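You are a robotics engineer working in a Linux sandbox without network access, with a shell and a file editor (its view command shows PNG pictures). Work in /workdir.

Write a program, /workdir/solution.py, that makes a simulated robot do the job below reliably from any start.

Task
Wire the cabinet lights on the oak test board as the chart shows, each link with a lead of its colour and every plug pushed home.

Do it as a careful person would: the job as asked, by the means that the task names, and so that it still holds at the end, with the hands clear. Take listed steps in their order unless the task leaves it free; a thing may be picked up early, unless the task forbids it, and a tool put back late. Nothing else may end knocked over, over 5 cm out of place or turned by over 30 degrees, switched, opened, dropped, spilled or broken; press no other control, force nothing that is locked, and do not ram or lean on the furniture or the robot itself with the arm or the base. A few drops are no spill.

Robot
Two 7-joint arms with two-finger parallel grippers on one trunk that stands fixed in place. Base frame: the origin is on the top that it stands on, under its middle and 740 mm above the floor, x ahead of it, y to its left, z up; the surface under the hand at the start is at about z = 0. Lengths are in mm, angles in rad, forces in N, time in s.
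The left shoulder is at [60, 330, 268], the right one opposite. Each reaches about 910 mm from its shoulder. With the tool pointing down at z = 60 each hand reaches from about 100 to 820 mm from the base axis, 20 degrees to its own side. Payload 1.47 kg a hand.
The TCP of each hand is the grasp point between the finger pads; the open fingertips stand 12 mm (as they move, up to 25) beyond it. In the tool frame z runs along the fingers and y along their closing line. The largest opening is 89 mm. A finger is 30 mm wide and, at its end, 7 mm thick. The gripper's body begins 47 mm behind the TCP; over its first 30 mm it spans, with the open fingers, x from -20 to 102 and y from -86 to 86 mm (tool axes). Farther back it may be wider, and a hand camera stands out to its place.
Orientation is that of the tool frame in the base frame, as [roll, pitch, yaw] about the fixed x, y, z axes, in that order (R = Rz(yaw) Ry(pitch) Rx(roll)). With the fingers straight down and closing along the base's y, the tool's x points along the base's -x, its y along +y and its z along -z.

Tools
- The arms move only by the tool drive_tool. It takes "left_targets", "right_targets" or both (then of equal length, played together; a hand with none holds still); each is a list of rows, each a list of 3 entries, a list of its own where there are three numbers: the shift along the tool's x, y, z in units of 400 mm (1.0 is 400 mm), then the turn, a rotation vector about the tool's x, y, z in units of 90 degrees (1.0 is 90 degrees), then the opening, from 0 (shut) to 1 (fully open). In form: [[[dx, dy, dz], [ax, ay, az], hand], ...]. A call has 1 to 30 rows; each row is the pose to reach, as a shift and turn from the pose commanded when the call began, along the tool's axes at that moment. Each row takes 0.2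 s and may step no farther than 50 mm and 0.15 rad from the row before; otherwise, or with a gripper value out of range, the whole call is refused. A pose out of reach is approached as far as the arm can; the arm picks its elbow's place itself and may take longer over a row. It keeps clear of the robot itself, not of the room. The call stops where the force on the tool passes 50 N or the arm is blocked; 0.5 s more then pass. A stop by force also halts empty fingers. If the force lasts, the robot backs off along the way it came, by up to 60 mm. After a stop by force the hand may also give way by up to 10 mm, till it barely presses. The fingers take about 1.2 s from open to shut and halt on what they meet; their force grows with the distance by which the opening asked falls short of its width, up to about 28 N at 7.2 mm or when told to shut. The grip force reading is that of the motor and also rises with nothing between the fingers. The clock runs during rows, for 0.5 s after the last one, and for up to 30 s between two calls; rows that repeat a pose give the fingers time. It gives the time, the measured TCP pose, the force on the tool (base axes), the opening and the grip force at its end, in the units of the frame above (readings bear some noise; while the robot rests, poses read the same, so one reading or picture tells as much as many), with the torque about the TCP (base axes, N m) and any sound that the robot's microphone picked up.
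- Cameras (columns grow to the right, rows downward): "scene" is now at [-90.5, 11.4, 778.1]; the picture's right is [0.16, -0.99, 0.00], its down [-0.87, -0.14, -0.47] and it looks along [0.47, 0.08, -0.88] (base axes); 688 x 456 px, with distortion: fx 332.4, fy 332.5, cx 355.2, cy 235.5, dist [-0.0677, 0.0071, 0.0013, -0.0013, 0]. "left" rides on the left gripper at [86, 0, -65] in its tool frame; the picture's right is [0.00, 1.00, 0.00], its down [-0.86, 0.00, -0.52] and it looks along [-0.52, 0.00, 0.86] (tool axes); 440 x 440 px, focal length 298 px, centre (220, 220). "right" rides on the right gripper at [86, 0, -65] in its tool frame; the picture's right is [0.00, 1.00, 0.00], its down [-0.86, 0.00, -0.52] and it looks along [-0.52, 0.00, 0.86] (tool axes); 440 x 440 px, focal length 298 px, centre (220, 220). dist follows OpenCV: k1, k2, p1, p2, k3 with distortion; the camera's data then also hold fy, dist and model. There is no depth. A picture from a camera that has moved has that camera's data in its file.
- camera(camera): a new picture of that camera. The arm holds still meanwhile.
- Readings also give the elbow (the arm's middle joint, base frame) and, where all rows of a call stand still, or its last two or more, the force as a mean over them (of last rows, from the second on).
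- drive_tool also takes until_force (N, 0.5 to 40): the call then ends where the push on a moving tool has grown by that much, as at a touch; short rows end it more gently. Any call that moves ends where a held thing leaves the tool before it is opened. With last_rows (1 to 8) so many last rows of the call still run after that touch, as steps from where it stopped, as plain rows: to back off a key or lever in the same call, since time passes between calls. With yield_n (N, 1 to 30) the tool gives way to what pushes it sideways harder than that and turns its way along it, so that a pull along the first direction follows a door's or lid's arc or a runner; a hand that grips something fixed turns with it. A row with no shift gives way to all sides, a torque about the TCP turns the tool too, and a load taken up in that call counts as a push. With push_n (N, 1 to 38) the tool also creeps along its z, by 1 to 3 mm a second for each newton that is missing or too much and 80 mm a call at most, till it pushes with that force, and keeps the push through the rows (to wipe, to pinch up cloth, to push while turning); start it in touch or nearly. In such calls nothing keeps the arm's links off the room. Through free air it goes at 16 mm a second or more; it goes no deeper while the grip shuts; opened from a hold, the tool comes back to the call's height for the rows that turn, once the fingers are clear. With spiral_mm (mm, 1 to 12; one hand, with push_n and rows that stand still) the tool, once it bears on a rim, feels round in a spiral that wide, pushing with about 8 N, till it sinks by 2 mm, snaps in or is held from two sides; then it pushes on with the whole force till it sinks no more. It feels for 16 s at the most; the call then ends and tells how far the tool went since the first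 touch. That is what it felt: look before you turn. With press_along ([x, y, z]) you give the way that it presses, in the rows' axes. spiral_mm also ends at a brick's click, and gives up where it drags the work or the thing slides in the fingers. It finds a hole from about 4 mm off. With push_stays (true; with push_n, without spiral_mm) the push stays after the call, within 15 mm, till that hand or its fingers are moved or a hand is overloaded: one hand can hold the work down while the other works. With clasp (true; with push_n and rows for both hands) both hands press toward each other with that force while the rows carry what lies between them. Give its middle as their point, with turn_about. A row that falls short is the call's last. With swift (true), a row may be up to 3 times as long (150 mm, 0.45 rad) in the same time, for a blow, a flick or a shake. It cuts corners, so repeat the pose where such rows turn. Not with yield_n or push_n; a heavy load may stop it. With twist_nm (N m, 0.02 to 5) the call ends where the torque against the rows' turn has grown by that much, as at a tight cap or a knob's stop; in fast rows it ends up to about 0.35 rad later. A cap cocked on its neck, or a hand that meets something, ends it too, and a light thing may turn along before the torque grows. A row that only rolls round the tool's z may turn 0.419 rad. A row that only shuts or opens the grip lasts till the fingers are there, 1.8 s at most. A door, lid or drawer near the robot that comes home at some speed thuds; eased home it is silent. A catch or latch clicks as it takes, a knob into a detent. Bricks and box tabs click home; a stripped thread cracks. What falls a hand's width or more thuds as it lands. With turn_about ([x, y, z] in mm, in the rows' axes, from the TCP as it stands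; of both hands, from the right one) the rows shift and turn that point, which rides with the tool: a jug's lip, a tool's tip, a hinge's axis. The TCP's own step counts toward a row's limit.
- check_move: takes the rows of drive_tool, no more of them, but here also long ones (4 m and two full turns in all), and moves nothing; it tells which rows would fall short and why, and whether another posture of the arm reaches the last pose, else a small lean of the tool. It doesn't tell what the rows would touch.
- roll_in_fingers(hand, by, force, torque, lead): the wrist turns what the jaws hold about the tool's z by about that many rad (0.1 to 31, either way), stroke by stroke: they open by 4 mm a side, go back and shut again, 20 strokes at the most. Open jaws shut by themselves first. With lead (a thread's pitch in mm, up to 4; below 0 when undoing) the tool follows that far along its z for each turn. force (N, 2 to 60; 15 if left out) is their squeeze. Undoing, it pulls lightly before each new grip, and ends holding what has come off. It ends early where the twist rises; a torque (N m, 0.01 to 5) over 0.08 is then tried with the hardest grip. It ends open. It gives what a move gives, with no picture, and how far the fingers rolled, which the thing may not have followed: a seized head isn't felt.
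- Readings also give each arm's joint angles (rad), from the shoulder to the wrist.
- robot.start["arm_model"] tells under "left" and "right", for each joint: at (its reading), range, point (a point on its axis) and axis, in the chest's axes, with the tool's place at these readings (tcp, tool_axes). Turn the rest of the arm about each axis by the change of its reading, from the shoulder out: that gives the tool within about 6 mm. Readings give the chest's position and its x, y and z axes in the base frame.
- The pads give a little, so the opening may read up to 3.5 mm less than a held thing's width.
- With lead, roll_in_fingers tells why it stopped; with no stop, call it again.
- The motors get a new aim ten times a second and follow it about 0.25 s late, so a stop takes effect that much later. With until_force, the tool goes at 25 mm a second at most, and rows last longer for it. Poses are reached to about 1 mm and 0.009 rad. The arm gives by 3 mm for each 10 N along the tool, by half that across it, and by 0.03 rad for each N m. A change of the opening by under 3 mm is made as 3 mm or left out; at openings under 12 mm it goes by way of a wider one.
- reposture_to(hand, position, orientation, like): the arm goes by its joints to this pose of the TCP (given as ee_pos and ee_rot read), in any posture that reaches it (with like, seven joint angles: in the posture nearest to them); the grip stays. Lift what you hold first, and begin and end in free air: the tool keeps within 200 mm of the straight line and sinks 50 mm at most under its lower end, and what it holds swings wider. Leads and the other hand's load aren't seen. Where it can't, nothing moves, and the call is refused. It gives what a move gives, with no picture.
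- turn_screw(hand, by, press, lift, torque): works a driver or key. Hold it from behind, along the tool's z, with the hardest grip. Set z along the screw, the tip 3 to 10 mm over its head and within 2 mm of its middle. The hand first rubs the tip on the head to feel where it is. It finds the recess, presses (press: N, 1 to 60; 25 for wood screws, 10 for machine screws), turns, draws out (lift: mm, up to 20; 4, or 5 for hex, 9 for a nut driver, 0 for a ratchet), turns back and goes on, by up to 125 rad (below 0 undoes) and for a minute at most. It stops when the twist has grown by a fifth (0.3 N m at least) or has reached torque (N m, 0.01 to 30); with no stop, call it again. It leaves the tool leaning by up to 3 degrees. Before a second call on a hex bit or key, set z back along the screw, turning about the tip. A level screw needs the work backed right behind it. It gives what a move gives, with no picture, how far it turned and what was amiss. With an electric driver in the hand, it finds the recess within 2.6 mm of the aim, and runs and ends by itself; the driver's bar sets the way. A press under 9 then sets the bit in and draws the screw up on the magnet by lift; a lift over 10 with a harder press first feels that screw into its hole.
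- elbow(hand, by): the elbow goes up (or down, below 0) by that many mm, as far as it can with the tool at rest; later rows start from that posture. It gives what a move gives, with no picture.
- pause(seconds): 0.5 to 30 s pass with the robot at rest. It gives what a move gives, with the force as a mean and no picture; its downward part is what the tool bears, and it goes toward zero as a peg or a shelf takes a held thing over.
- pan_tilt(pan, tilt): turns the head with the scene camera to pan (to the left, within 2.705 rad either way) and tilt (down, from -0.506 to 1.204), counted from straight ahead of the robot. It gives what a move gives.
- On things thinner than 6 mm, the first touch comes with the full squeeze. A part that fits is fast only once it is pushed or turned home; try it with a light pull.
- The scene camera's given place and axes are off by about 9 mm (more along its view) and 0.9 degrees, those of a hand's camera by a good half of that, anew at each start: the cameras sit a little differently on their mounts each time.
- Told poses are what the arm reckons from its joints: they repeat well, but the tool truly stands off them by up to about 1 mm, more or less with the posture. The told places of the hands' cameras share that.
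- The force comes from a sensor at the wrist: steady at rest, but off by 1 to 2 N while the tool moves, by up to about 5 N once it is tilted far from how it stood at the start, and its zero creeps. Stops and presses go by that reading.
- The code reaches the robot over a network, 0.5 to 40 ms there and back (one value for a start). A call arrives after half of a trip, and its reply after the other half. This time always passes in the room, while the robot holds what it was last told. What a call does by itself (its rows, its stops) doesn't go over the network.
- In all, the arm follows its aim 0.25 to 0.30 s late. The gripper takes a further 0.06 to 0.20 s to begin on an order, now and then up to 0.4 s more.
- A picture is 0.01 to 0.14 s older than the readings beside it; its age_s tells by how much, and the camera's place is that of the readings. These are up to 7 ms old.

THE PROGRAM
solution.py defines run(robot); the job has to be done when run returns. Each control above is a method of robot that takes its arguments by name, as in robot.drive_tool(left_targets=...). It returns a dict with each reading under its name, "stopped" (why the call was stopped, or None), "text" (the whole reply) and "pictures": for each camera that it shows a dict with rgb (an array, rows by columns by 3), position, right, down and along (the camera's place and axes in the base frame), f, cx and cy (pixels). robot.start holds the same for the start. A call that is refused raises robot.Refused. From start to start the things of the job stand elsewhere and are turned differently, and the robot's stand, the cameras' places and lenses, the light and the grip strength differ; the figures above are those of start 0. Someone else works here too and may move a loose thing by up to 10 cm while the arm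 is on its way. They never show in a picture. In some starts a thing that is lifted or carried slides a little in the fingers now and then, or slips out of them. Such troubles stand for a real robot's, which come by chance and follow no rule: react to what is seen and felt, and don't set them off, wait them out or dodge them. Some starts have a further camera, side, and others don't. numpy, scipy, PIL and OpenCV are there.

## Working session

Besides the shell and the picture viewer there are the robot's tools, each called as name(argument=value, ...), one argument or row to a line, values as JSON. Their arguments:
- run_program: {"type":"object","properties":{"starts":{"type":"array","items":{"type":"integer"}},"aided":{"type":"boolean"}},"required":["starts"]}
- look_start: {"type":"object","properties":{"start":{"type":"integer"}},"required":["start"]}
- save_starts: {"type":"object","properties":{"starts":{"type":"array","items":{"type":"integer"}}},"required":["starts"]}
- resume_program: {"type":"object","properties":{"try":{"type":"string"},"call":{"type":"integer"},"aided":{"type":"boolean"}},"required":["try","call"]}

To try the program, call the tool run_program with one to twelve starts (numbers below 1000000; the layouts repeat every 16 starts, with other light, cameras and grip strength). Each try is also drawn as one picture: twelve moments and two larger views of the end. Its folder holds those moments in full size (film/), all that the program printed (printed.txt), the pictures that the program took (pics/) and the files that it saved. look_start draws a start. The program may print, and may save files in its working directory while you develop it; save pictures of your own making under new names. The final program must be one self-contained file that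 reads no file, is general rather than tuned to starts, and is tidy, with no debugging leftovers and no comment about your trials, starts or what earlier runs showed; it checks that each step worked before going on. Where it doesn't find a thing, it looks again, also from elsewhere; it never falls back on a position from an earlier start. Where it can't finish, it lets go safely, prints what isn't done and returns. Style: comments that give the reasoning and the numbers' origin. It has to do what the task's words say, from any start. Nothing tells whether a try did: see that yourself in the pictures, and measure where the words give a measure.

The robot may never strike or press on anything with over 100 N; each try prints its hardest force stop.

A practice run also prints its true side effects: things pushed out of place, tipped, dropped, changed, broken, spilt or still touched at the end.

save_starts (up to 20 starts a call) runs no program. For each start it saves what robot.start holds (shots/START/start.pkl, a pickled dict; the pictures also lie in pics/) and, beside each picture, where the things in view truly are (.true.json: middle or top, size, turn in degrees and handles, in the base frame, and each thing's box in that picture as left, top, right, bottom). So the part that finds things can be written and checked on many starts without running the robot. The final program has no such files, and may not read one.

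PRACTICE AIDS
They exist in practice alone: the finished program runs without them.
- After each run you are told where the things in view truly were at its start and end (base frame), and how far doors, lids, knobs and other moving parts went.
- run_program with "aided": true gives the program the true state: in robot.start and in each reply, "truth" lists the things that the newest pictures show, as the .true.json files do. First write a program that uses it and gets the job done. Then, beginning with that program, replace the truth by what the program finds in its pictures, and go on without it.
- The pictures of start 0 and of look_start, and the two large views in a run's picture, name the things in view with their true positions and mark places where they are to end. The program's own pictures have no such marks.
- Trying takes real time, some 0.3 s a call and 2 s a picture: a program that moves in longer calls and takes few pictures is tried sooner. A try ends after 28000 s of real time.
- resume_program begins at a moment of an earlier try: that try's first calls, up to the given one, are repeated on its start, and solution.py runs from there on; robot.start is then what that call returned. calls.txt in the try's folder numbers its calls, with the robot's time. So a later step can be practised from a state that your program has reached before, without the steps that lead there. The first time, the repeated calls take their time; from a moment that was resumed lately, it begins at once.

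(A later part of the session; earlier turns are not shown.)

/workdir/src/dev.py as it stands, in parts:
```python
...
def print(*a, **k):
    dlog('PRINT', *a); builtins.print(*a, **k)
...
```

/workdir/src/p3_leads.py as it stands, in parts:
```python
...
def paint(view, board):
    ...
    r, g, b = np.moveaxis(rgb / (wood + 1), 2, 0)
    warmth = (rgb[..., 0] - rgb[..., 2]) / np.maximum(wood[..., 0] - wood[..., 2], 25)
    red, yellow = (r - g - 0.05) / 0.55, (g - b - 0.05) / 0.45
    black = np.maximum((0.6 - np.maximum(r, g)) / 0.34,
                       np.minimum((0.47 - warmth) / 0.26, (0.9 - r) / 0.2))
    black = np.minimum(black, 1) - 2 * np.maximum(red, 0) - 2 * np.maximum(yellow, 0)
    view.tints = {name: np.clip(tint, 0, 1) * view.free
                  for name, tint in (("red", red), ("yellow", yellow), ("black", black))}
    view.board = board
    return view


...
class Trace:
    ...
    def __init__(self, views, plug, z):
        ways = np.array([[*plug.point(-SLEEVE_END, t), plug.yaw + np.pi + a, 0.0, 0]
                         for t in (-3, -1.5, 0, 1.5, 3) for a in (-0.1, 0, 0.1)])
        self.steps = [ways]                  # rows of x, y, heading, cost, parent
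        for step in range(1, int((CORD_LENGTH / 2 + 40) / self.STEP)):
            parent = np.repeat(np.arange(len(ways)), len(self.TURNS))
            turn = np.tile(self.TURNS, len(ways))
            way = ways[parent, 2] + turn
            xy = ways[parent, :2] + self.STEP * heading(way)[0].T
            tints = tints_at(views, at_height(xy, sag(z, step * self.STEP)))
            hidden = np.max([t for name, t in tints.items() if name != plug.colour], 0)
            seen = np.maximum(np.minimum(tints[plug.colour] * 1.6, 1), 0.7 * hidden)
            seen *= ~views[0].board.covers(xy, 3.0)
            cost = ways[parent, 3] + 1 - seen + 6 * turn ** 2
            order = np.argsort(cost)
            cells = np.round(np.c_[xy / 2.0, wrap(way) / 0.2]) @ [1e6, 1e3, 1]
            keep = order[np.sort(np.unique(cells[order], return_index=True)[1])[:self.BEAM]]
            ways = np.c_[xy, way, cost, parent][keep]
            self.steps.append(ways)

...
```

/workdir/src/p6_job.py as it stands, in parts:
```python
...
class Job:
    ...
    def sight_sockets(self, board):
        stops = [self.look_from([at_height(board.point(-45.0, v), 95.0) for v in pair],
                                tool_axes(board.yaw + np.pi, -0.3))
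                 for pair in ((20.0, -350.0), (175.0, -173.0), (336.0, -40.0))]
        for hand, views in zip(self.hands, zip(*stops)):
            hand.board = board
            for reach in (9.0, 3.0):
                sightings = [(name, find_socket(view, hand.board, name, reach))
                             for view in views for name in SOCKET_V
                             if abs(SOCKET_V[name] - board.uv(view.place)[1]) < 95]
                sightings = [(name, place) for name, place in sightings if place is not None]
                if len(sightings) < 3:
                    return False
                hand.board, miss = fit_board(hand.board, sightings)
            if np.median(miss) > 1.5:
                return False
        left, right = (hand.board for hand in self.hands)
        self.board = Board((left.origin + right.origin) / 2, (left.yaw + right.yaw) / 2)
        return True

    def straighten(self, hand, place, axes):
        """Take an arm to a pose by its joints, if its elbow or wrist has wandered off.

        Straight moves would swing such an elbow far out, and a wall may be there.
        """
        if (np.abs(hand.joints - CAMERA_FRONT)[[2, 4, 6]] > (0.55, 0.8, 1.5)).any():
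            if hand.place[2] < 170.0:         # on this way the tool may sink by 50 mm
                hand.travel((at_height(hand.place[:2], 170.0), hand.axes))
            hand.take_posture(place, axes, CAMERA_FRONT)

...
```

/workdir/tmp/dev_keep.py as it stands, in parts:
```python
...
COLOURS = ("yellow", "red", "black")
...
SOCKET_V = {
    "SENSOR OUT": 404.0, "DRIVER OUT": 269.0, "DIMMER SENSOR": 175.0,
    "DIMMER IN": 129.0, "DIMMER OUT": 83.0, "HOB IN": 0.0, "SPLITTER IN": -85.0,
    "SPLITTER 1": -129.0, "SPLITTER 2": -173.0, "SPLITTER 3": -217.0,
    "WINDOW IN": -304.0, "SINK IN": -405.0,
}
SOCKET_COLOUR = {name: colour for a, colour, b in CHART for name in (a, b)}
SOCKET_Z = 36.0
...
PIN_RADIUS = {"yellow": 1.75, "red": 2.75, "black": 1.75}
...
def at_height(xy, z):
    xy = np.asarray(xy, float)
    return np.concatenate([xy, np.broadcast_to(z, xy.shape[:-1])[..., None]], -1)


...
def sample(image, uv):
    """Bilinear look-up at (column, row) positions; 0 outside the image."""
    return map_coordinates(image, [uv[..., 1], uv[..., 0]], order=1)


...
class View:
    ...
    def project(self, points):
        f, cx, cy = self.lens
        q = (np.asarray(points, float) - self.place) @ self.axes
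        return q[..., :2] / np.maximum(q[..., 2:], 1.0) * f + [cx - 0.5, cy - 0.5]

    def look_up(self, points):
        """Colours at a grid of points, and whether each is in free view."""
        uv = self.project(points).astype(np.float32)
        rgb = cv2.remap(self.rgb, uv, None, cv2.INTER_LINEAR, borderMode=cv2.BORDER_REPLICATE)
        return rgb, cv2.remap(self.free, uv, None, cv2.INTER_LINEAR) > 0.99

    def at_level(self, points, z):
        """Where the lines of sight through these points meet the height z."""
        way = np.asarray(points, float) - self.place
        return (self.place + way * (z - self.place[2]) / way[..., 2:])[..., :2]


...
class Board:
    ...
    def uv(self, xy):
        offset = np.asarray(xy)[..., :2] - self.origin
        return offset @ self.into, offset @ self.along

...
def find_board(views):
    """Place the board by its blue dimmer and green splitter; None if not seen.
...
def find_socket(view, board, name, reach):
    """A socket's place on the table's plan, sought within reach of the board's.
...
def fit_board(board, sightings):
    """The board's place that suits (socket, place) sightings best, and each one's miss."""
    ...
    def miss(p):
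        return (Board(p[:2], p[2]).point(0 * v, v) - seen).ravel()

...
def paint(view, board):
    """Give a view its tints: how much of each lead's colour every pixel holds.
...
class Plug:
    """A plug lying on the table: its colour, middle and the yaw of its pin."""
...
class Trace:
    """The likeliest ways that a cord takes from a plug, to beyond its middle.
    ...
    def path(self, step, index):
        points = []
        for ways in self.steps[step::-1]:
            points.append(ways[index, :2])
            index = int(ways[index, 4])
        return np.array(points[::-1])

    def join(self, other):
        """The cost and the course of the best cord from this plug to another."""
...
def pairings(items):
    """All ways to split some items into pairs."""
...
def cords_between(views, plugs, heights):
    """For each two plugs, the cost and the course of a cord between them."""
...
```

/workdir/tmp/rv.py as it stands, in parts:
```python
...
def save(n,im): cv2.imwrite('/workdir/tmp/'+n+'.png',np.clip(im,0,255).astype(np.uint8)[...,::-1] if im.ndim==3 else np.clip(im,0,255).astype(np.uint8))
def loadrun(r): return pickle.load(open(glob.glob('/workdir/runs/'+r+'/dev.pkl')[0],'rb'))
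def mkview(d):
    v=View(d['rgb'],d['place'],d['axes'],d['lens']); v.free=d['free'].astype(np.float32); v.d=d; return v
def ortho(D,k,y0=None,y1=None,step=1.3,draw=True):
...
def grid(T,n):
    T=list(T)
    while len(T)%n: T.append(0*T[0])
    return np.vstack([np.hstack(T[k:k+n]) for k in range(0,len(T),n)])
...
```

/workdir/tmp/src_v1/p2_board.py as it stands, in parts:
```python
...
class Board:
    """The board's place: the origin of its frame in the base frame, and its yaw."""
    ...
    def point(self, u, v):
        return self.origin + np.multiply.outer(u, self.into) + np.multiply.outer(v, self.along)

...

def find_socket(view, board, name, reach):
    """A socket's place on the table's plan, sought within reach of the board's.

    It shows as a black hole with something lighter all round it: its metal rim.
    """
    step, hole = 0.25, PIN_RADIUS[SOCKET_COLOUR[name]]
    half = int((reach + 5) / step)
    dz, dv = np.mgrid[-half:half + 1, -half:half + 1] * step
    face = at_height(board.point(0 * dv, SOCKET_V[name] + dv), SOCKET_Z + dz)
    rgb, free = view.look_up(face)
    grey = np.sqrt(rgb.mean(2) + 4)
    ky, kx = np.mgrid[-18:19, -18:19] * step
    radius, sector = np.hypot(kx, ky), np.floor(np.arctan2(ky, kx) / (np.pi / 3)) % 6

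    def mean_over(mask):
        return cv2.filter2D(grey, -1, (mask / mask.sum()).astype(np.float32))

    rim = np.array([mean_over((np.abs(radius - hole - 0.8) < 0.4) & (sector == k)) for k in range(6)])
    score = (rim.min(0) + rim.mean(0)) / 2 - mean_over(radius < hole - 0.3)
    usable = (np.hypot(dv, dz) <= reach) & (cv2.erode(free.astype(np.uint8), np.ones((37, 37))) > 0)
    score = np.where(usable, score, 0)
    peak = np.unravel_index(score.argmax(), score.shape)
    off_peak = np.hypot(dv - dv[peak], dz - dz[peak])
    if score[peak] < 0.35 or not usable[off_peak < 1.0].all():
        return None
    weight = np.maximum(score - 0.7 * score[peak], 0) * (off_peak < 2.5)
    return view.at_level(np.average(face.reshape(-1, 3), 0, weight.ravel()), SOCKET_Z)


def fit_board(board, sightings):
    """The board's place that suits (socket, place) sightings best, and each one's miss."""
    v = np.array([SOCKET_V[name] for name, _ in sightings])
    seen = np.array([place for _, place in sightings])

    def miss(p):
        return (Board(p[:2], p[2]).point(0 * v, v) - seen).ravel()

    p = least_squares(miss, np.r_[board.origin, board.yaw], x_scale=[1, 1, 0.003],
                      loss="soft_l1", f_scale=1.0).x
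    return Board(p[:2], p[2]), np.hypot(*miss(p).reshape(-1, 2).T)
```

```bash
cd /workdir; grep -H -E 'BOARD' runs/01[24]_*/dev.txt | cut -c6-200; grep -H CAL runs/014_start12/dev.txt;  grep -H CAL runs/014_*/dev.txt | awk '{print $1,$5,$6}' | tr '\n' ' '
```

```text
012_start1/dev.txt:[   17] BOARD True [489.9, -62.4] [([489.2, -64.3], 0.14), ([486.8, -64.2], -0.04)]
012_start10/dev.txt:[   15] BOARD True [489.6, -61.0] [([488.0, -64.4], -0.18), ([486.5, -64.0], 0.03)]
012_start11/dev.txt:[   17] BOARD True [437.8, -65.2] [([439.7, -64.7], -0.11), ([436.3, -64.6], 0.04)]
012_start14/dev.txt:[   17] BOARD True [489.6, -60.9] [([488.3, -64.0], 0.1), ([487.4, -64.9], -0.07)]
012_start15/dev.txt:[   17] BOARD True [490.8, 34.0] [([489.5, 35.5], -0.05), ([487.9, 35.7], 0.04)]
012_start3/dev.txt:[   22] BOARD True [489.6, -108.8] [([486.9, -113.5], 0.03), ([486.3, -113.4], 0.15)]
012_start5/dev.txt:[   21] BOARD True [492.2, 33.7] [([490.9, 35.3], 0.25), ([488.9, 35.6], 0.03)]
012_start7/dev.txt:[   15] BOARD True [488.8, 86.0] [([488.3, 85.3], -0.0), ([486.7, 85.7], 0.0)]
014_start0/dev.txt:[   17] BOARD True [489.1, 36.2] [([487.8, 36.3], -0.1), ([487.0, 35.5], 0.03)]
014_start1/dev.txt:[   16] BOARD True [489.3, -61.9] [([488.9, -64.1], -0.03), ([486.1, -64.2], 0.06)]
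014_start10/dev.txt:[   15] BOARD True [489.0, -60.4] [([488.1, -64.7], -0.08), ([486.4, -63.8], 0.01)]
014_start12/dev.txt:[   16] BOARD True [444.7, -61.4] [([437.9, -65.6], -4.5), ([436.9, -65.0], 0.1)]
014_start13/dev.txt:[   15] BOARD True [486.0, 87.2] [([487.5, 85.3], 0.07), ([483.7, 86.0], 0.14)]
014_start15/dev.txt:[   17] BOARD True [490.4, 38.1] [([489.8, 35.8], -0.01), ([487.9, 35.6], 0.04)]
014_start2/dev.txt:[   15] BOARD True [489.9, -62.6] [([487.5, -64.5], 0.05), ([485.4, -64.7], 0.07)]
014_start3/dev.txt:[   24] BOARD True [489.9, -108.3] [([486.5, -113.4], 0.09), ([486.8, -113.5], 0.13)]
014_start4/dev.txt:[   16] BOARD True [439.6, 38.5] [([437.1, 35.4], -0.06), ([437.6, 34.2], -0.38)]
014_start5/dev.txt:[   22] BOARD True [492.0, 33.3] [([491.0, 35.5], 0.27), ([488.9, 35.7], 0.05)]
014_start7/dev.txt:[   16] BOARD True [487.8, 85.2] [([488.7, 85.3], -0.05), ([486.7, 85.6], 0.04)]
014_start8/dev.txt:[   16] BOARD True [437.7, 34.4] [([436.8, 35.0], -0.28), ([437.1, 36.0], 0.05)]
runs/014_start12/dev.txt:[    7] CAL left 0.97 [-6.5, 4.711, -0.206, 0.006, -0.0, -0.015, -0.104]
runs/014_start12/dev.txt:[    7] CAL right 0.88 [5.764, 1.365, -4.957, -0.005, -0.004, -0.006, -0.063]
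runs/014_start0/dev.txt:[ 0.92 [-1.264, runs/014_start0/dev.txt:[ 0.98 [-2.514, runs/014_start1/dev.txt:[ 0.99 [-0.9, runs/014_start1/dev.txt:[ 0.95 [1.972, runs/014_start10/dev.txt:[ 0.95 [-3.225, runs/014_start10/dev.txt:[ 0.87 [5.914, runs/014_start12/dev.txt:[ 0.97 [-6.5, runs/014_start12/dev.txt:[ 0.88 [5.764, runs/014_start13/dev.txt:[ 0.97 [-6.066, runs/014_start13/dev.txt:[ 0.95 [-2.255, runs/014_start15/dev.txt:[ 0.9 [-5.763, runs/014_start15/dev.txt:[ 0.95 [-8.804, runs/014_start2/dev.txt:[ 0.98 [-1.409, runs/014_start2/dev.txt:[ 0.9 [2.336, runs/014_start3/dev.txt:[ 0.94 [-6.997, runs/014_start3/dev.txt:[ 0.89 [-2.51, runs/014_start4/dev.txt:[ 0.91 [2.016, runs/014_start4/dev.txt:[ 0.91 [2.119, runs/014_start5/dev.txt:[ 0.99 [3.758, runs/014_start5/dev.txt:[ 0.93 [-4.589, runs/014_start7/dev.txt:[ 0.96 [5.648, runs/014_start7/dev.txt:[ 0.92 [7.911, runs/014_start8/dev.txt:[ 0.88 [0.397, runs/014_start8/dev.txt:[ 0.93 [-2.436, 
```

```bash
cd /workdir; cat > tmp/h6.py <<'E'
exec(open('/workdir/tmp/rv.py').read().split("if __name__")[0])
for s in (12,4,8):
  D=loadrun('014_start%d'%s); V=[mkview(d) for d in D['views']]
  board=find_board(V[:2]); print(s,board.origin,np.degrees(board.yaw))
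  for h in (0,1):
    views=V[2+h:8:2]; hb=board
    for reach in (9.,3.):
        si=[(name, find_socket(view, hb, name, reach)) for view in views for name in SOCKET_V if abs(SOCKET_V[name] - board.uv(view.place)[1]) < 95]
        print(h,reach,[(n,None if p is None else p.round(1).tolist()) for n,p in si])
        si=[(n,p) for n,p in si if p is not None]; hb,miss=fit_board(hb,si); print('   ',hb.origin,np.degrees(hb.yaw),miss.round(1))
  if s==12: save('a',grid([v.rgb for v in V[:8:2]]+[v.rgb for v in V[1:8:2]],4))
E
python3 tmp/h6.py
```

```text
12 [444.70740574 -61.43644651] -0.8150772576525558
0 9.0 [('DIMMER OUT', [438.1, 17.1]), ('HOB IN', [437.8, -66.1]), ('DRIVER OUT', None), ('DIMMER SENSOR', None), ('DIMMER IN', None), ('SENSOR OUT', None), ('DRIVER OUT', [459.7, 204.7])]
    [437.06493683 -65.30667708] -4.740360024532724 [5.8 1.1 1.9]
0 3.0 [('DIMMER OUT', None), ('HOB IN', [437.8, -66.1]), ('DRIVER OUT', None), ('DIMMER SENSOR', [451.6, 109.2]), ('DIMMER IN', [448.0, 63.0]), ('SENSOR OUT', None), ('DRIVER OUT', None)]
    [437.86484812 -65.64898145] -4.498732766231441 [0.4 0.4 0. ]
1 9.0 [('WINDOW IN', [437.4, -369.4]), ('SINK IN', [437.5, -470.3]), ('SPLITTER IN', [437.6, -151.0]), ('SPLITTER 1', [437.4, -194.4]), ('SPLITTER 2', [437.5, -237.8]), ('SPLITTER 3', [437.5, -281.3]), ('HOB IN', [436.7, -66.3]), ('SPLITTER IN', [436.8, -149.0]), ('SPLITTER 1', [436.7, -192.3])]
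    [436.93744125 -65.04819536] 0.0950996934145952 [0.4 0.3 1.1 0.4 0.3 0.8 1.3 1.  1.8]
1 3.0 [('WINDOW IN', [437.4, -369.4]), ('SINK IN', [437.5, -470.3]), ('SPLITTER IN', [437.5, -151.0]), ('SPLITTER 1', [437.4, -194.5]), ('SPLITTER 2', [437.5, -237.8]), ('SPLITTER 3', [437.5, -281.3]), ('HOB IN', [436.7, -66.3]), ('SPLITTER IN', [436.8, -149.0]), ('SPLITTER 1', [436.7, -192.4])]
    [436.92875277 -65.04883199] 0.09820209932536224 [0.4 0.3 1.1 0.5 0.3 0.8 1.3 1.  1.7]
4 [439.58995215  38.50230746] 0.10793374003472311
0 9.0 [('DIMMER OUT', [436.9, 117.7]), ('HOB IN', [437.1, 34.7]), ('DRIVER OUT', [437.6, 303.7]), ('DIMMER SENSOR', [437.3, 210.7]), ('DIMMER IN', [437.3, 165.2]), ('DIMMER OUT', [437.3, 119.6]), ('SENSOR OUT', [437.5, 438.8]), ('DRIVER OUT', [437.0, 305.3])]
    [437.09739582  35.42887345] -0.056966031232254195 [0.8 0.7 0.8 0.3 0.8 1.2 0.6 0.9]
0 3.0 [('DIMMER OUT', [437.0, 117.7]), ('HOB IN', [437.1, 34.7]), ('DRIVER OUT', [437.6, 303.7]), ('DIMMER SENSOR', [437.4, 210.7]), ('DIMMER IN', [437.3, 165.2]), ('DIMMER OUT', [437.3, 119.6]), ('SENSOR OUT', [437.5, 438.8]), ('DRIVER OUT', [437.0, 305.3])]
    [437.10896115  35.42845041] -0.05529930840061422 [0.8 0.7 0.8 0.3 0.8 1.2 0.6 0.9]
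1 9.0 [('WINDOW IN', [436.6, -269.5]), ('SINK IN', [434.8, -370.1]), ('SPLITTER IN', None), ('SPLITTER 1', [437.2, -95.7]), ('SPLITTER 2', [436.4, -139.2]), ('SPLITTER 3', [435.6, -182.6]), ('HOB IN', [438.1, 32.4]), ('SPLITTER IN', [436.8, -50.7]), ('SPLITTER 1', [436.1, -94.0])]
    [437.64270735  34.14969164] -0.3849701855174778 [1.1 0.8 1.  0.4 0.6 1.8 0.3 1.1]
1 3.0 [('WINDOW IN', [436.7, -269.5]), ('SINK IN', [434.8, -370.1]), ('SPLITTER IN', None), ('SPLITTER 1', [437.2, -95.7]), ('SPLITTER 2', [436.4, -139.3]), ('SPLITTER 3', [435.6, -182.6]), ('HOB IN', [438.1, 32.4]), ('SPLITTER IN', [436.8, -50.7]), ('SPLITTER 1', [436.1, -94.0])]
    [437.61301958  34.15265023] -0.3776722400207064 [1.1 0.8 1.  0.4 0.7 1.8 0.3 1.1]
8 [437.68739986  34.42364431] 1.242892369321966
0 9.0 [('DIMMER OUT', [437.5, 117.5]), ('HOB IN', [436.9, 34.3]), ('DIMMER SENSOR', [437.7, 209.9]), ('DIMMER IN', [437.3, 164.3]), ('DIMMER OUT', [436.9, 118.9]), ('SENSOR OUT', [439.0, 438.5]), ('DRIVER OUT', None)]
    [436.79814016  34.8678968 ] -0.302213775703771 [0.5 0.6 0.1 0.5 1.1 0.4]
0 3.0 [('DIMMER OUT', [437.6, 117.5]), ('HOB IN', [436.9, 34.3]), ('DIMMER SENSOR', [437.7, 209.9]), ('DIMMER IN', [437.3, 164.3]), ('DIMMER OUT', [436.9, 118.9]), ('SENSOR OUT', [439.0, 438.4]), ('DRIVER OUT', [437.8, 304.4])]
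    [436.80200267  34.96384547] -0.27956339589281 [0.6 0.7 0.1 0.4 1.  0.5 0.5]
1 9.0 [('WINDOW IN', [437.5, -268.1]), ('SINK IN', [455.6, -379.5]), ('SPLITTER IN', [437.6, -49.4]), ('SPLITTER 1', [437.5, -93.1]), ('SPLITTER 2', [437.4, -136.8]), ('SPLITTER 3', [437.3, -180.4]), ('HOB IN', [436.7, 35.1]), ('SPLITTER IN', [436.5, -48.1]), ('SPLITTER 1', [436.3, -91.5])]
    [436.10204442  35.96338873] 0.48351332441360856 [ 1.2 19.2  0.9  0.3  0.3  0.9  1.1  1.   1.8]
1 3.0 [('WINDOW IN', [437.5, -268.1]), ('SINK IN', [437.1, -369.1]), ('SPLITTER IN', [437.6, -49.4]), ('SPLITTER 1', [437.5, -93.1]), ('SPLITTER 2', [437.4, -136.8]), ('SPLITTER 3', [437.3, -180.4]), ('HOB IN', [436.7, 35.1]), ('SPLITTER IN', [436.5, -48.1]), ('SPLITTER 1', None)]
    [437.05184592  35.98246978] 0.052799843338120905 [0.2 0.3 0.6 0.4 0.3 0.6 1.  1.1]
```

View /workdir/tmp/a.png

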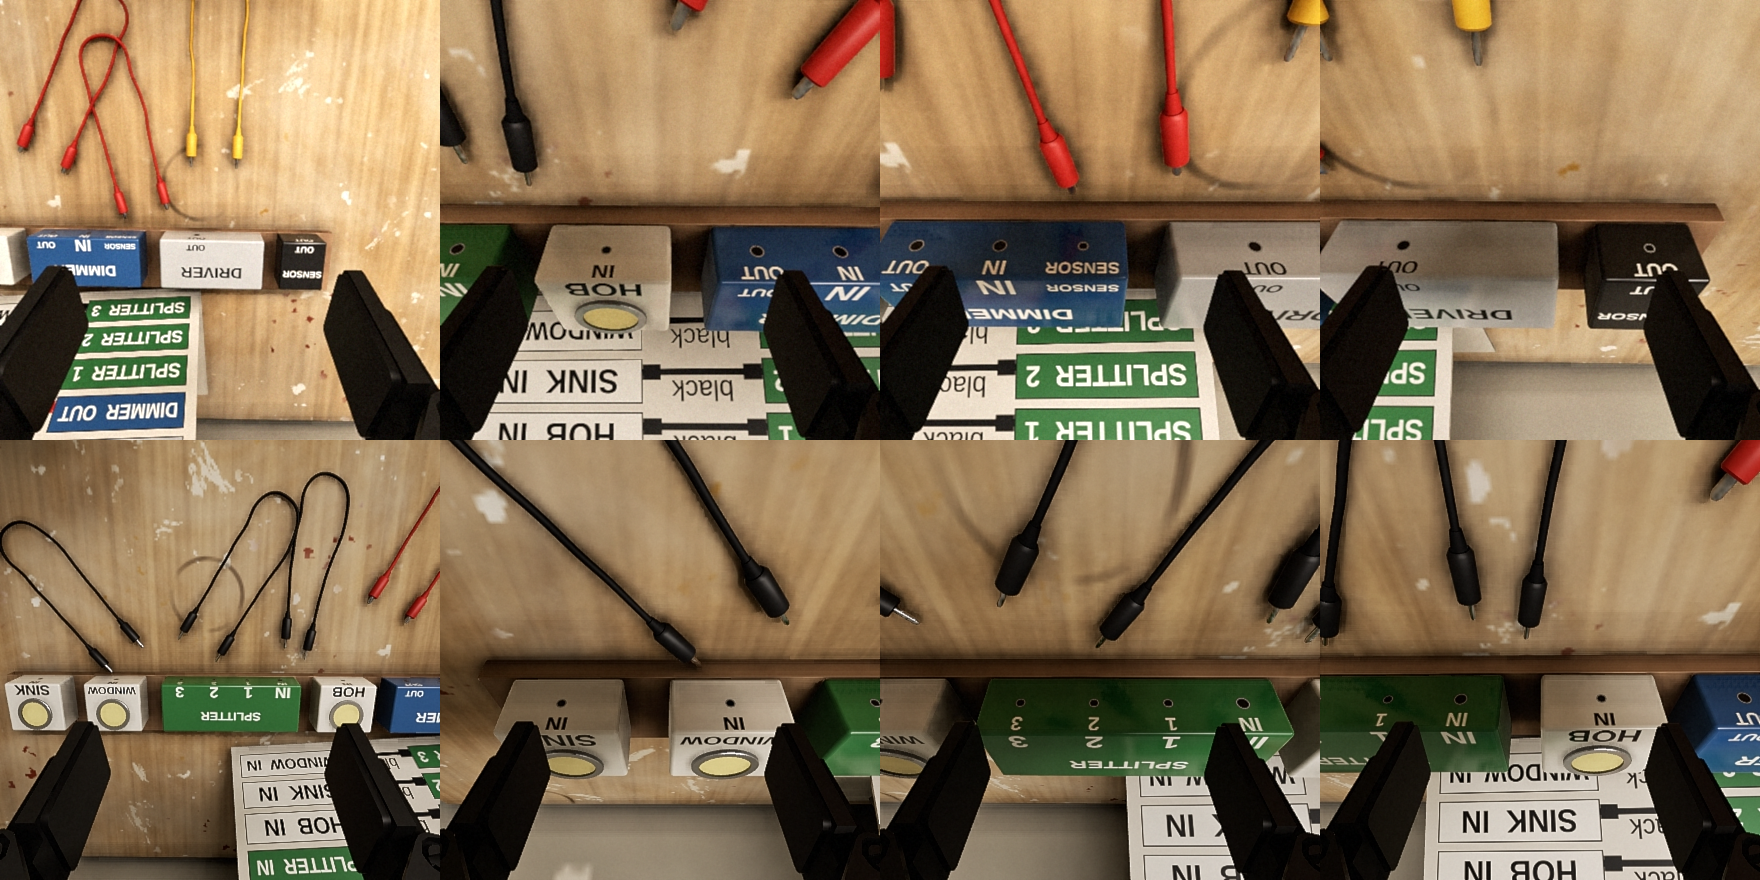

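```bash
cd /workdir; python3 - <<'E'
import re
s=open('src/p2_board.py').read()
a=s.index('def find_socket(')
s=s[:a]+'''def find_socket(view, board, name, reach):
    """Places on the table's plan where a socket may be, within reach of the board's; best first.

    It shows as a black hole with something lighter all round it: its metal rim.
    """
    step, hole = 0.25, PIN_RADIUS[SOCKET_COLOUR[name]]
    half = int((reach + 5) / step)
    dz, dv = np.mgrid[-half:half + 1, -half:half + 1] * step
    face = at_height(board.point(0 * dv, SOCKET_V[name] + dv), SOCKET_Z + dz)
    rgb, free = view.look_up(face)
    grey = np.sqrt(rgb.mean(2) + 4)
    ky, kx = np.mgrid[-18:19, -18:19] * step
    radius, sector = np.hypot(kx, ky), np.floor(np.arctan2(ky, kx) / (np.pi / 3)) % 6

    def mean_over(mask):
        return cv2.filter2D(grey, -1, (mask / mask.sum()).astype(np.float32))

    rim = np.array([mean_over((np.abs(radius - hole - 0.8) < 0.4) & (sector == k)) for k in range(6)])
    score = (rim.min(0) + rim.mean(0)) / 2 - mean_over(radius < hole - 0.3)
    usable = (np.hypot(dv, dz) <= reach) & (cv2.erode(free.astype(np.uint8), np.ones((37, 37))) > 0)
    peaks = np.argwhere(usable & (score > 0.35) & (score == maximum_filter(score, 21)))
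    places = []
    for peak in sorted(map(tuple, peaks), key=lambda peak: -score[peak])[:3]:
        weight = np.maximum(score - 0.7 * score[peak], 0) * (np.hypot(dv - dv[peak], dz - dz[peak]) < 2.5)
        places.append(view.at_level(np.average(face.reshape(-1, 3), 0, weight.ravel()), SOCKET_Z))
    return places


def fit_board(views, board, reach, tolerance):
    """Place the board by the sockets in some near views; None if too few agree.

    A letter can pass for a socket, so the place is taken from the two
    sightings that most others agree with, and then fitted to all of those.
    """
    sightings = [(v, *place) for view in views for name, v in SOCKET_V.items()
                 if abs(v - board.uv(view.place)[1]) < 95
                 for place in find_socket(view, board, name, reach)]
    v, seen = np.reshape(sightings, (-1, 3))[:, 0], np.reshape(sightings, (-1, 3))[:, 1:]

    def fit(chosen):
        (along, origin) = np.polyfit(v[chosen], seen[chosen], 1)
        fitted = Board(origin, np.arctan2(-along[0], along[1]))
        fitted.origin += (seen - fitted.point(0 * v, v))[chosen].mean(0)
        return fitted

    agreeing = max((np.hypot(*(fit([a, b]).point(0 * v, v) - seen).T) < tolerance
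                    for a, b in itertools.permutations(range(len(v)), 2) if v[a] - v[b] > 150),
                   key=np.sum, default=np.zeros(0))
    return fit(agreeing) if agreeing.sum() >= 1.5 * len(views) and np.ptp(v[agreeing]) > 250 else None
'''
open('src/p2_board.py','w').write(s)
s=open('src/p6_job.py').read()
a=s.index('        for hand, views in zip(self.hands, zip(*stops)):'); b=s.index('    def straighten')
s=s[:a]+'''        # The two arms reckon the same place up to 3 mm apart, so each keeps its own.
        self.board = fit_board(sum(stops, []), board, 18.0, 3.5)
        for hand, views in zip(self.hands, zip(*stops)):
            hand.board = self.board and fit_board(views, self.board, 4.0, 2.5)
        return all(hand.board for hand in self.hands)

'''+s[b:]
open('src/p6_job.py','w').write(s)
E
cat > tmp/h6.py <<'E'
exec(open('/workdir/tmp/rv.py').read().split("if __name__")[0])
import time
for r in sorted(glob.glob('/workdir/runs/01[24]_*')):
  D=loadrun(r.split('/')[-1]); V=[mkview(d) for d in D['views'][:8]]
  board=find_board(V[:2]); t=time.time()
  b=fit_board(V[2:8],board,18.,3.5)
  hb=[fit_board(V[2+h:8:2],b,4.,2.5) for h in (0,1)]
  print(r[-11:],[x and (x.origin.round(1).tolist(),round(float(np.degrees(x.yaw)),2)) for x in [b]+hb],round(time.time()-t,1))
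E
python3 tmp/h6.py
```

```text
/012_start1 [([487.9, -64.4], -0.31), ([489.2, -64.3], 0.14), ([486.8, -64.3], -0.04)] 0.4
012_start10 [([487.6, -64.2], -0.24), ([488.1, -64.5], -0.16), ([486.5, -64.0], 0.03)] 0.4
012_start11 [([438.1, -64.7], -0.43), ([439.6, -64.6], -0.18), ([436.3, -64.7], 0.04)] 0.4
012_start14 [([487.6, -64.5], -0.08), ([488.3, -64.0], 0.1), ([487.4, -65.0], -0.07)] 0.4
012_start15 [([488.8, 35.6], -0.18), ([489.5, 35.5], -0.05), ([487.9, 35.6], 0.05)] 0.4
/012_start3 [([486.7, -113.3], 0.03), ([486.9, -113.4], 0.04), ([486.3, -113.3], 0.16)] 0.4
/012_start5 [([489.6, 35.5], -0.11), ([490.7, 35.3], 0.12), ([488.9, 35.6], 0.03)] 0.4
/012_start7 [([487.6, 85.3], -0.23), ([488.3, 85.3], -0.0), ([486.7, 85.6], 0.0)] 0.4
/014_start0 [([487.6, 35.9], -0.12), ([487.8, 36.4], -0.1), ([487.0, 35.5], 0.03)] 0.4
/014_start1 [([487.6, -64.2], -0.29), ([488.9, -64.2], -0.02), ([486.1, -64.3], 0.06)] 0.4
014_start10 [([487.3, -64.2], -0.22), ([488.2, -64.8], -0.07), ([486.4, -63.9], 0.01)] 0.4
014_start12 [([437.5, -65.2], -0.07), ([437.6, -65.4], -0.08), ([437.0, -65.2], 0.09)] 0.4
014_start13 [([485.7, 85.7], -0.28), ([487.5, 85.3], 0.07), ([483.7, 85.9], 0.14)] 0.4
014_start15 [([488.9, 35.6], -0.19), ([489.8, 35.7], -0.01), ([487.9, 35.5], 0.05)] 0.4
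/014_start2 [([486.4, -64.6], -0.17), ([487.5, -64.4], 0.05), ([485.4, -64.7], 0.07)] 0.4
/014_start3 [([486.7, -113.4], 0.14), ([486.5, -113.3], 0.09), ([486.8, -113.4], 0.13)] 0.4
/014_start4 [([436.7, 34.9], -0.05), ([437.1, 35.3], -0.06), ([437.6, 34.1], -0.36)] 0.4
/014_start5 [([489.6, 35.6], -0.11), ([490.8, 35.5], 0.18), ([488.9, 35.7], 0.05)] 0.4
/014_start7 [([487.8, 85.5], -0.23), ([488.7, 85.3], -0.05), ([486.7, 85.6], 0.04)] 0.4
/014_start8 [([437.4, 35.6], -0.09), ([436.8, 35.0], -0.28), ([436.7, 36.2], 0.1)] 0.4
```

```bash
cd /workdir; cat > tmp/h7.py <<'E'
exec(open('/workdir/tmp/rv.py').read().split("if __name__")[0])
import time
D=loadrun('014_start15'); S=D['states'][0]; b=Board(*S['board'])
V=[paint(mkview(D['views'][k]),b) for k in S['views']]
P=[Plug(e['colour'],e['xy'],e['yaw']) for e in S['ends']]
t=time.time(); tr=[Trace(V,P[i],6.5) for i in (2,3)]; print(time.time()-t)
print(tr[0].join(tr[1])[0])
y0,y1,step=b.origin[1]+200,b.origin[1],0.4
im=ortho(D,0,y0,y1,step,False); x0=b.origin[0]+40
px=lambda q:np.c_[(y0-q[:,1])/step,(x0-q[:,0])/step].round().astype(np.int32)
T=[]
for t in tr:
    i2=im.copy()
    for k in (20,30,40,48,55):
        w=t.steps[k]; print(k,w[0,3].round(1),w[-1,3].round(1))
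        for p in px(w[:,:2]): cv2.circle(i2,tuple(map(int,p)),1,(0,255,255),-1)
    cv2.polylines(i2,[px(t.path(48,0))],False,(0,0,255),1)
    T.append(i2)
save('a',np.hstack(T))
E
python3 tmp/h7.py
```

```text
0.11511635780334473
16.785533837935137
20 0.2 5.6
30 0.5 5.2
40 0.9 6.4
48 1.0 6.0
55 2.2 7.9
20 1.7 7.8
30 4.1 9.9
40 6.1 12.2
48 9.2 12.8
55 11.9 15.3
```

View /workdir/tmp/a.png

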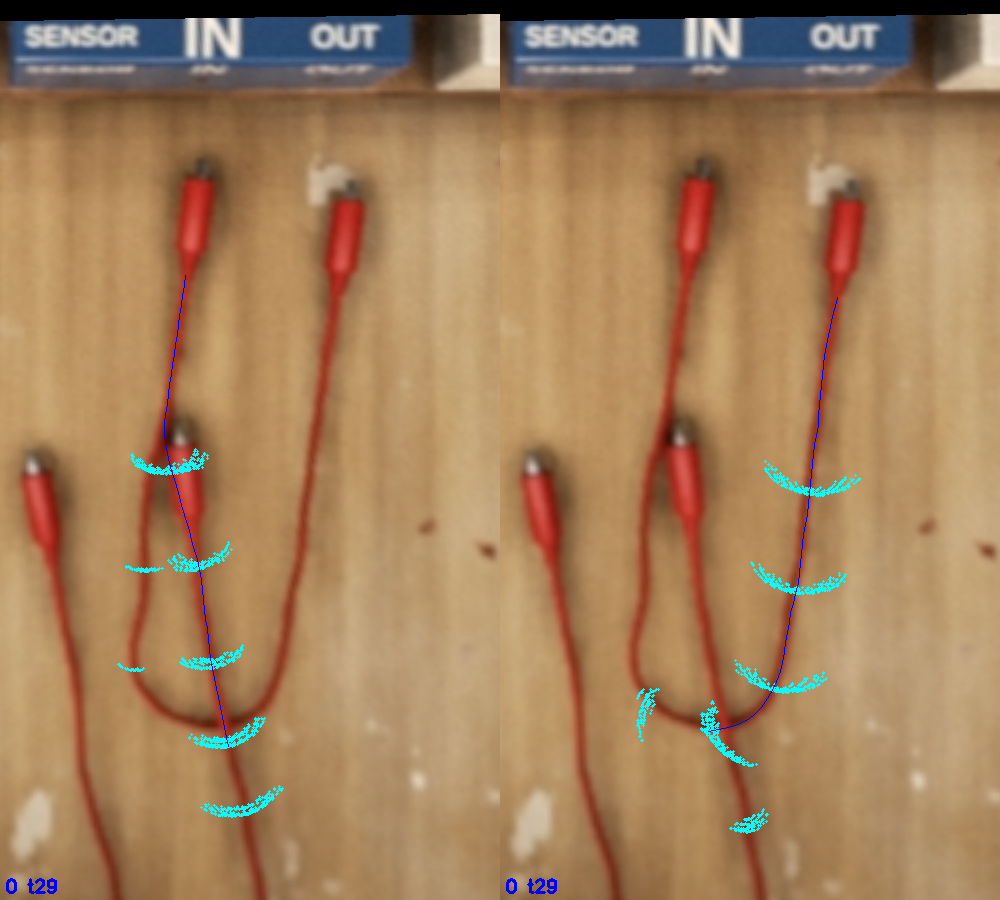

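```bash
cd /workdir; python3 - <<'E'
s=open('src/p3_leads.py').read()
s=s.replace("seen = np.maximum(np.minimum(tints[plug.colour] * 1.6, 1), 0.7 * hidden)","seen = np.maximum(np.minimum(tints[plug.colour] * 1.9, 1), 0.7 * hidden)")
s=s.replace("order = np.argsort(cost)\n","order = np.argsort(cost + 6 * (1 - seen))     # ways that are on a cord now stay in the running\n")
open('src/p3_leads.py','w').write(s)
E
python3 tmp/h7.py
cat > tmp/h8.py <<'E'
exec(open('/workdir/tmp/rv.py').read().split("if __name__")[0])
import time
T=[]
for r,k in eval(sys.argv[1]):
    D=loadrun(r); S=D['states'][k]; V=[mkview(d) for d in D['views'][:8]]
    b=fit_board(V[2:8],find_board(V[:2]),18.,3.5); S['board']=(b.origin,b.yaw)
    V=[paint(mkview(D['views'][j]),b) for j in S['views']]; t=time.time(); E=S['ends']; out=[]
    for c in COLOURS:
        I=[i for i,e in enumerate(E) if e['colour']==c]
        C=cords_between(V,[Plug(c,E[i]['xy'],E[i]['yaw']) for i in I],[36. if E[i]['socket'] else 6.5 for i in I])
        for n,i in enumerate(I):
            E[i]['cord']=C[n,I.index(E[i]['other'])][1]
        ps=sorted((sum(C[p][0] for p in q),q) for q in pairings(list(range(len(I)))))
        mine=[(n,I.index(E[i]['other'])) for n,i in enumerate(I) if E[i]['other']>i]
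        out.append(([round(float(C[p][0])) for p in mine],'alt %+.0f'%min([x-sum(C[p][0] for p in mine) for x,q in ps if q!=mine],default=99)))
    print(r,k,out,round(time.time()-t,1))
    T.append(ortho(D,k,b.origin[1]+470,b.origin[1]-520))
save('a',grid(T,2))
E
python3 tmp/h8.py "[('014_start%d'%s,0) for s in (0,1,2,4,7,8,10,13,15)]+[('012_start%d'%s,0) for s in (11,14,15)]"
```

```text
0.10712313652038574
9.927887273578756
20 0.2 6.4
30 0.3 3.7
40 0.3 8.0
48 0.3 2.4
55 0.6 7.4
20 0.4 7.0
30 1.5 7.5
40 2.3 8.6
48 5.3 10.4
55 6.5 8.1
014_start0 0 [([5], 'alt +99'), ([7, 7], 'alt +56'), ([35, 14, 35], 'alt +0')] 1.4
014_start1 0 [([4], 'alt +99'), ([6, 5], 'alt +58'), ([4, 4, 5], 'alt +1')] 1.4
014_start2 0 [([4], 'alt +99'), ([18, 17], 'alt +9'), ([6, 31, 21], 'alt +18')] 1.4
014_start4 0 [([4], 'alt +99'), ([5, 5], 'alt +6'), ([30, 13, 16], 'alt +24')] 1.4
014_start7 0 [([4], 'alt +99'), ([5, 5], 'alt +61'), ([15, 17, 9], 'alt +12')] 1.3
014_start8 0 [([7], 'alt +99'), ([9, 12], 'alt +49'), ([4, 4, 5], 'alt +49')] 1.3
014_start10 0 [([4], 'alt +99'), ([11, 4], 'alt +55'), ([6, 5, 4], 'alt +5')] 1.3
014_start13 0 [([4], 'alt +99'), ([4, 4], 'alt +19'), ([19, 19, 29], 'alt +16')] 1.3
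014_start15 0 [([5], 'alt +99'), ([10, 17], 'alt +43'), ([4, 4, 4], 'alt +2')] 1.3
012_start11 0 [([4], 'alt +99'), ([4, 5], 'alt +61'), ([35, 35, 6], 'alt +0')] 1.3
012_start14 0 [([6], 'alt +99'), ([12, 18], 'alt +40'), ([4, 4, 4], 'alt +56')] 1.3
012_start15 0 [([4], 'alt +99'), ([8, 15], 'alt +47'), ([4, 4, 4], 'alt +3')] 1.3
```

View /workdir/tmp/a.png

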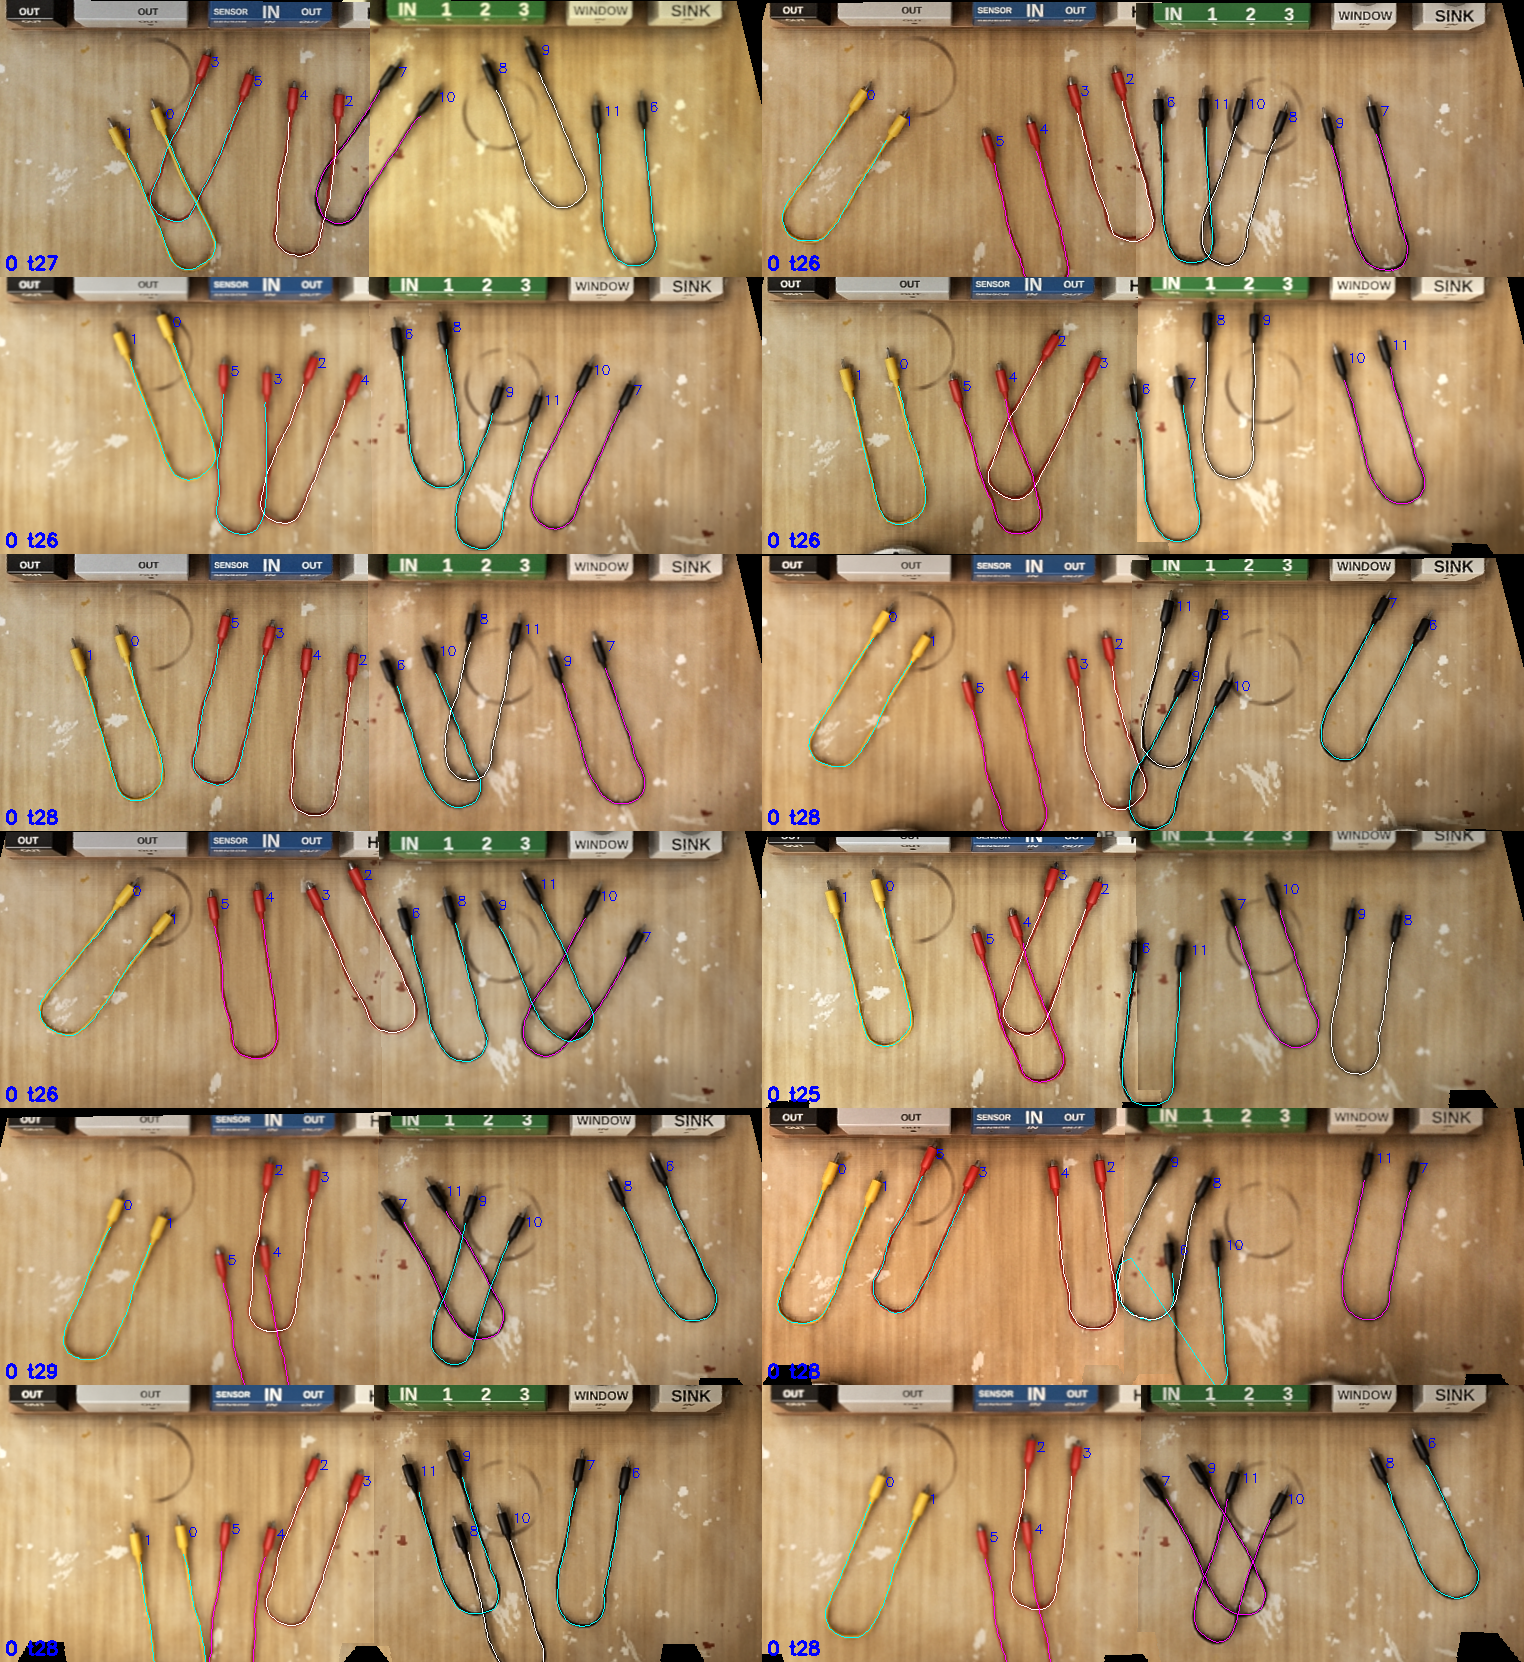

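```bash
cd /workdir; cat > tmp/h9.py <<'E'
src=open('/workdir/tmp/rv.py').read().split("if __name__")[0]; exec(src)
exec(open('/workdir/src/p3_leads.py').read().replace("    view.board = board\n","    view.board = board; view.ratio=np.stack([r,g,b],-1); view.raw=dict(red=red,yellow=yellow)\n"))
T=[]
for r in ['014_start%d'%s for s in (0,1,2,3,4,5,7,8,10,13,15)]+['012_start%d'%s for s in (11,14)]:
    D=loadrun(r); S=D['states'][0]; b=Board(*S['board']); out=[]
    for j in S['views']:
        v=paint(mkview(D['views'][j]),b)
        light=np.maximum(v.ratio[...,0],v.ratio[...,1])
        th=1-light/cv2.morphologyEx(np.minimum(light,1),cv2.MORPH_CLOSE,np.ones((9,9)))
        o={}
        for c,img in (('black',th),('red',v.raw['red']),('yellow',v.raw['yellow'])):
            p=np.vstack([e['cord'] for e in S['ends'] if e['colour']==c]); uv=v.project(at_height(p,2.)); ok=sample(v.free,uv)>0.99
            x=sample(maximum_filter(img,3),uv[ok])
            if len(x)>40: o[c[0]]=np.percentile(x,[10,50]).round(2).tolist()
        out.append(o)
        if j==S['views'][1] and len(T)<8 or r=='012_start11' and j==S['views'][1]: T.append(np.clip(th/0.5,0,1)[:330]*255)
    print(r,out)
save('a',grid(T,3))
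E
python3 tmp/h9.py
```

```text
014_start0 [{'b': [0.75, 0.85], 'r': [0.61, 0.72], 'y': [0.64, 0.79]}, {'b': [0.48, 0.56], 'r': [0.19, 0.36]}]
014_start1 [{'b': [0.54, 0.8], 'r': [0.6, 0.72], 'y': [0.69, 0.76]}, {'b': [0.74, 0.81], 'r': [0.38, 0.56]}]
014_start2 [{'b': [0.59, 0.63], 'r': [0.38, 0.54], 'y': [0.54, 0.66]}, {'b': [0.59, 0.64], 'r': [0.5, 0.59]}]
014_start3 [{'b': [0.39, 0.76], 'r': [0.51, 0.65], 'y': [0.65, 0.74]}, {'b': [0.83, 0.88], 'r': [0.35, 0.55]}]
014_start4 [{'b': [0.79, 0.83], 'r': [0.64, 0.78], 'y': [0.68, 0.76]}, {'b': [0.57, 0.62], 'r': [0.02, 0.25]}]
014_start5 [{'b': [0.6, 0.71], 'r': [0.52, 0.67], 'y': [0.63, 0.73]}, {'b': [0.51, 0.56], 'r': [0.26, 0.34]}]
014_start7 [{'b': [0.78, 0.85], 'r': [0.62, 0.72], 'y': [0.69, 0.75]}, {'b': [0.57, 0.62], 'r': [0.32, 0.42]}]
014_start8 [{'b': [0.63, 0.73], 'r': [0.47, 0.61], 'y': [0.52, 0.76]}, {'b': [0.8, 0.85], 'r': [0.49, 0.61]}]
014_start10 [{'b': [0.75, 0.81], 'r': [0.58, 0.74], 'y': [0.66, 0.83]}, {'b': [0.66, 0.72], 'r': [0.4, 0.5]}]
014_start13 [{'b': [0.76, 0.85], 'r': [0.73, 0.83], 'y': [0.72, 0.78]}, {'b': [0.52, 0.58], 'r': [0.31, 0.51]}]
014_start15 [{'b': [0.51, 0.61], 'r': [0.41, 0.58], 'y': [0.56, 0.62]}, {'b': [0.71, 0.76]}]
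012_start11 [{'b': [0.3, 0.78], 'r': [0.63, 0.75], 'y': [0.69, 0.76]}, {'b': [0.5, 0.59], 'r': [0.24, 0.35]}]
012_start14 [{'r': [0.42, 0.54], 'y': [0.53, 0.65]}, {'b': [0.8, 0.84], 'r': [0.64, 0.7]}]
```

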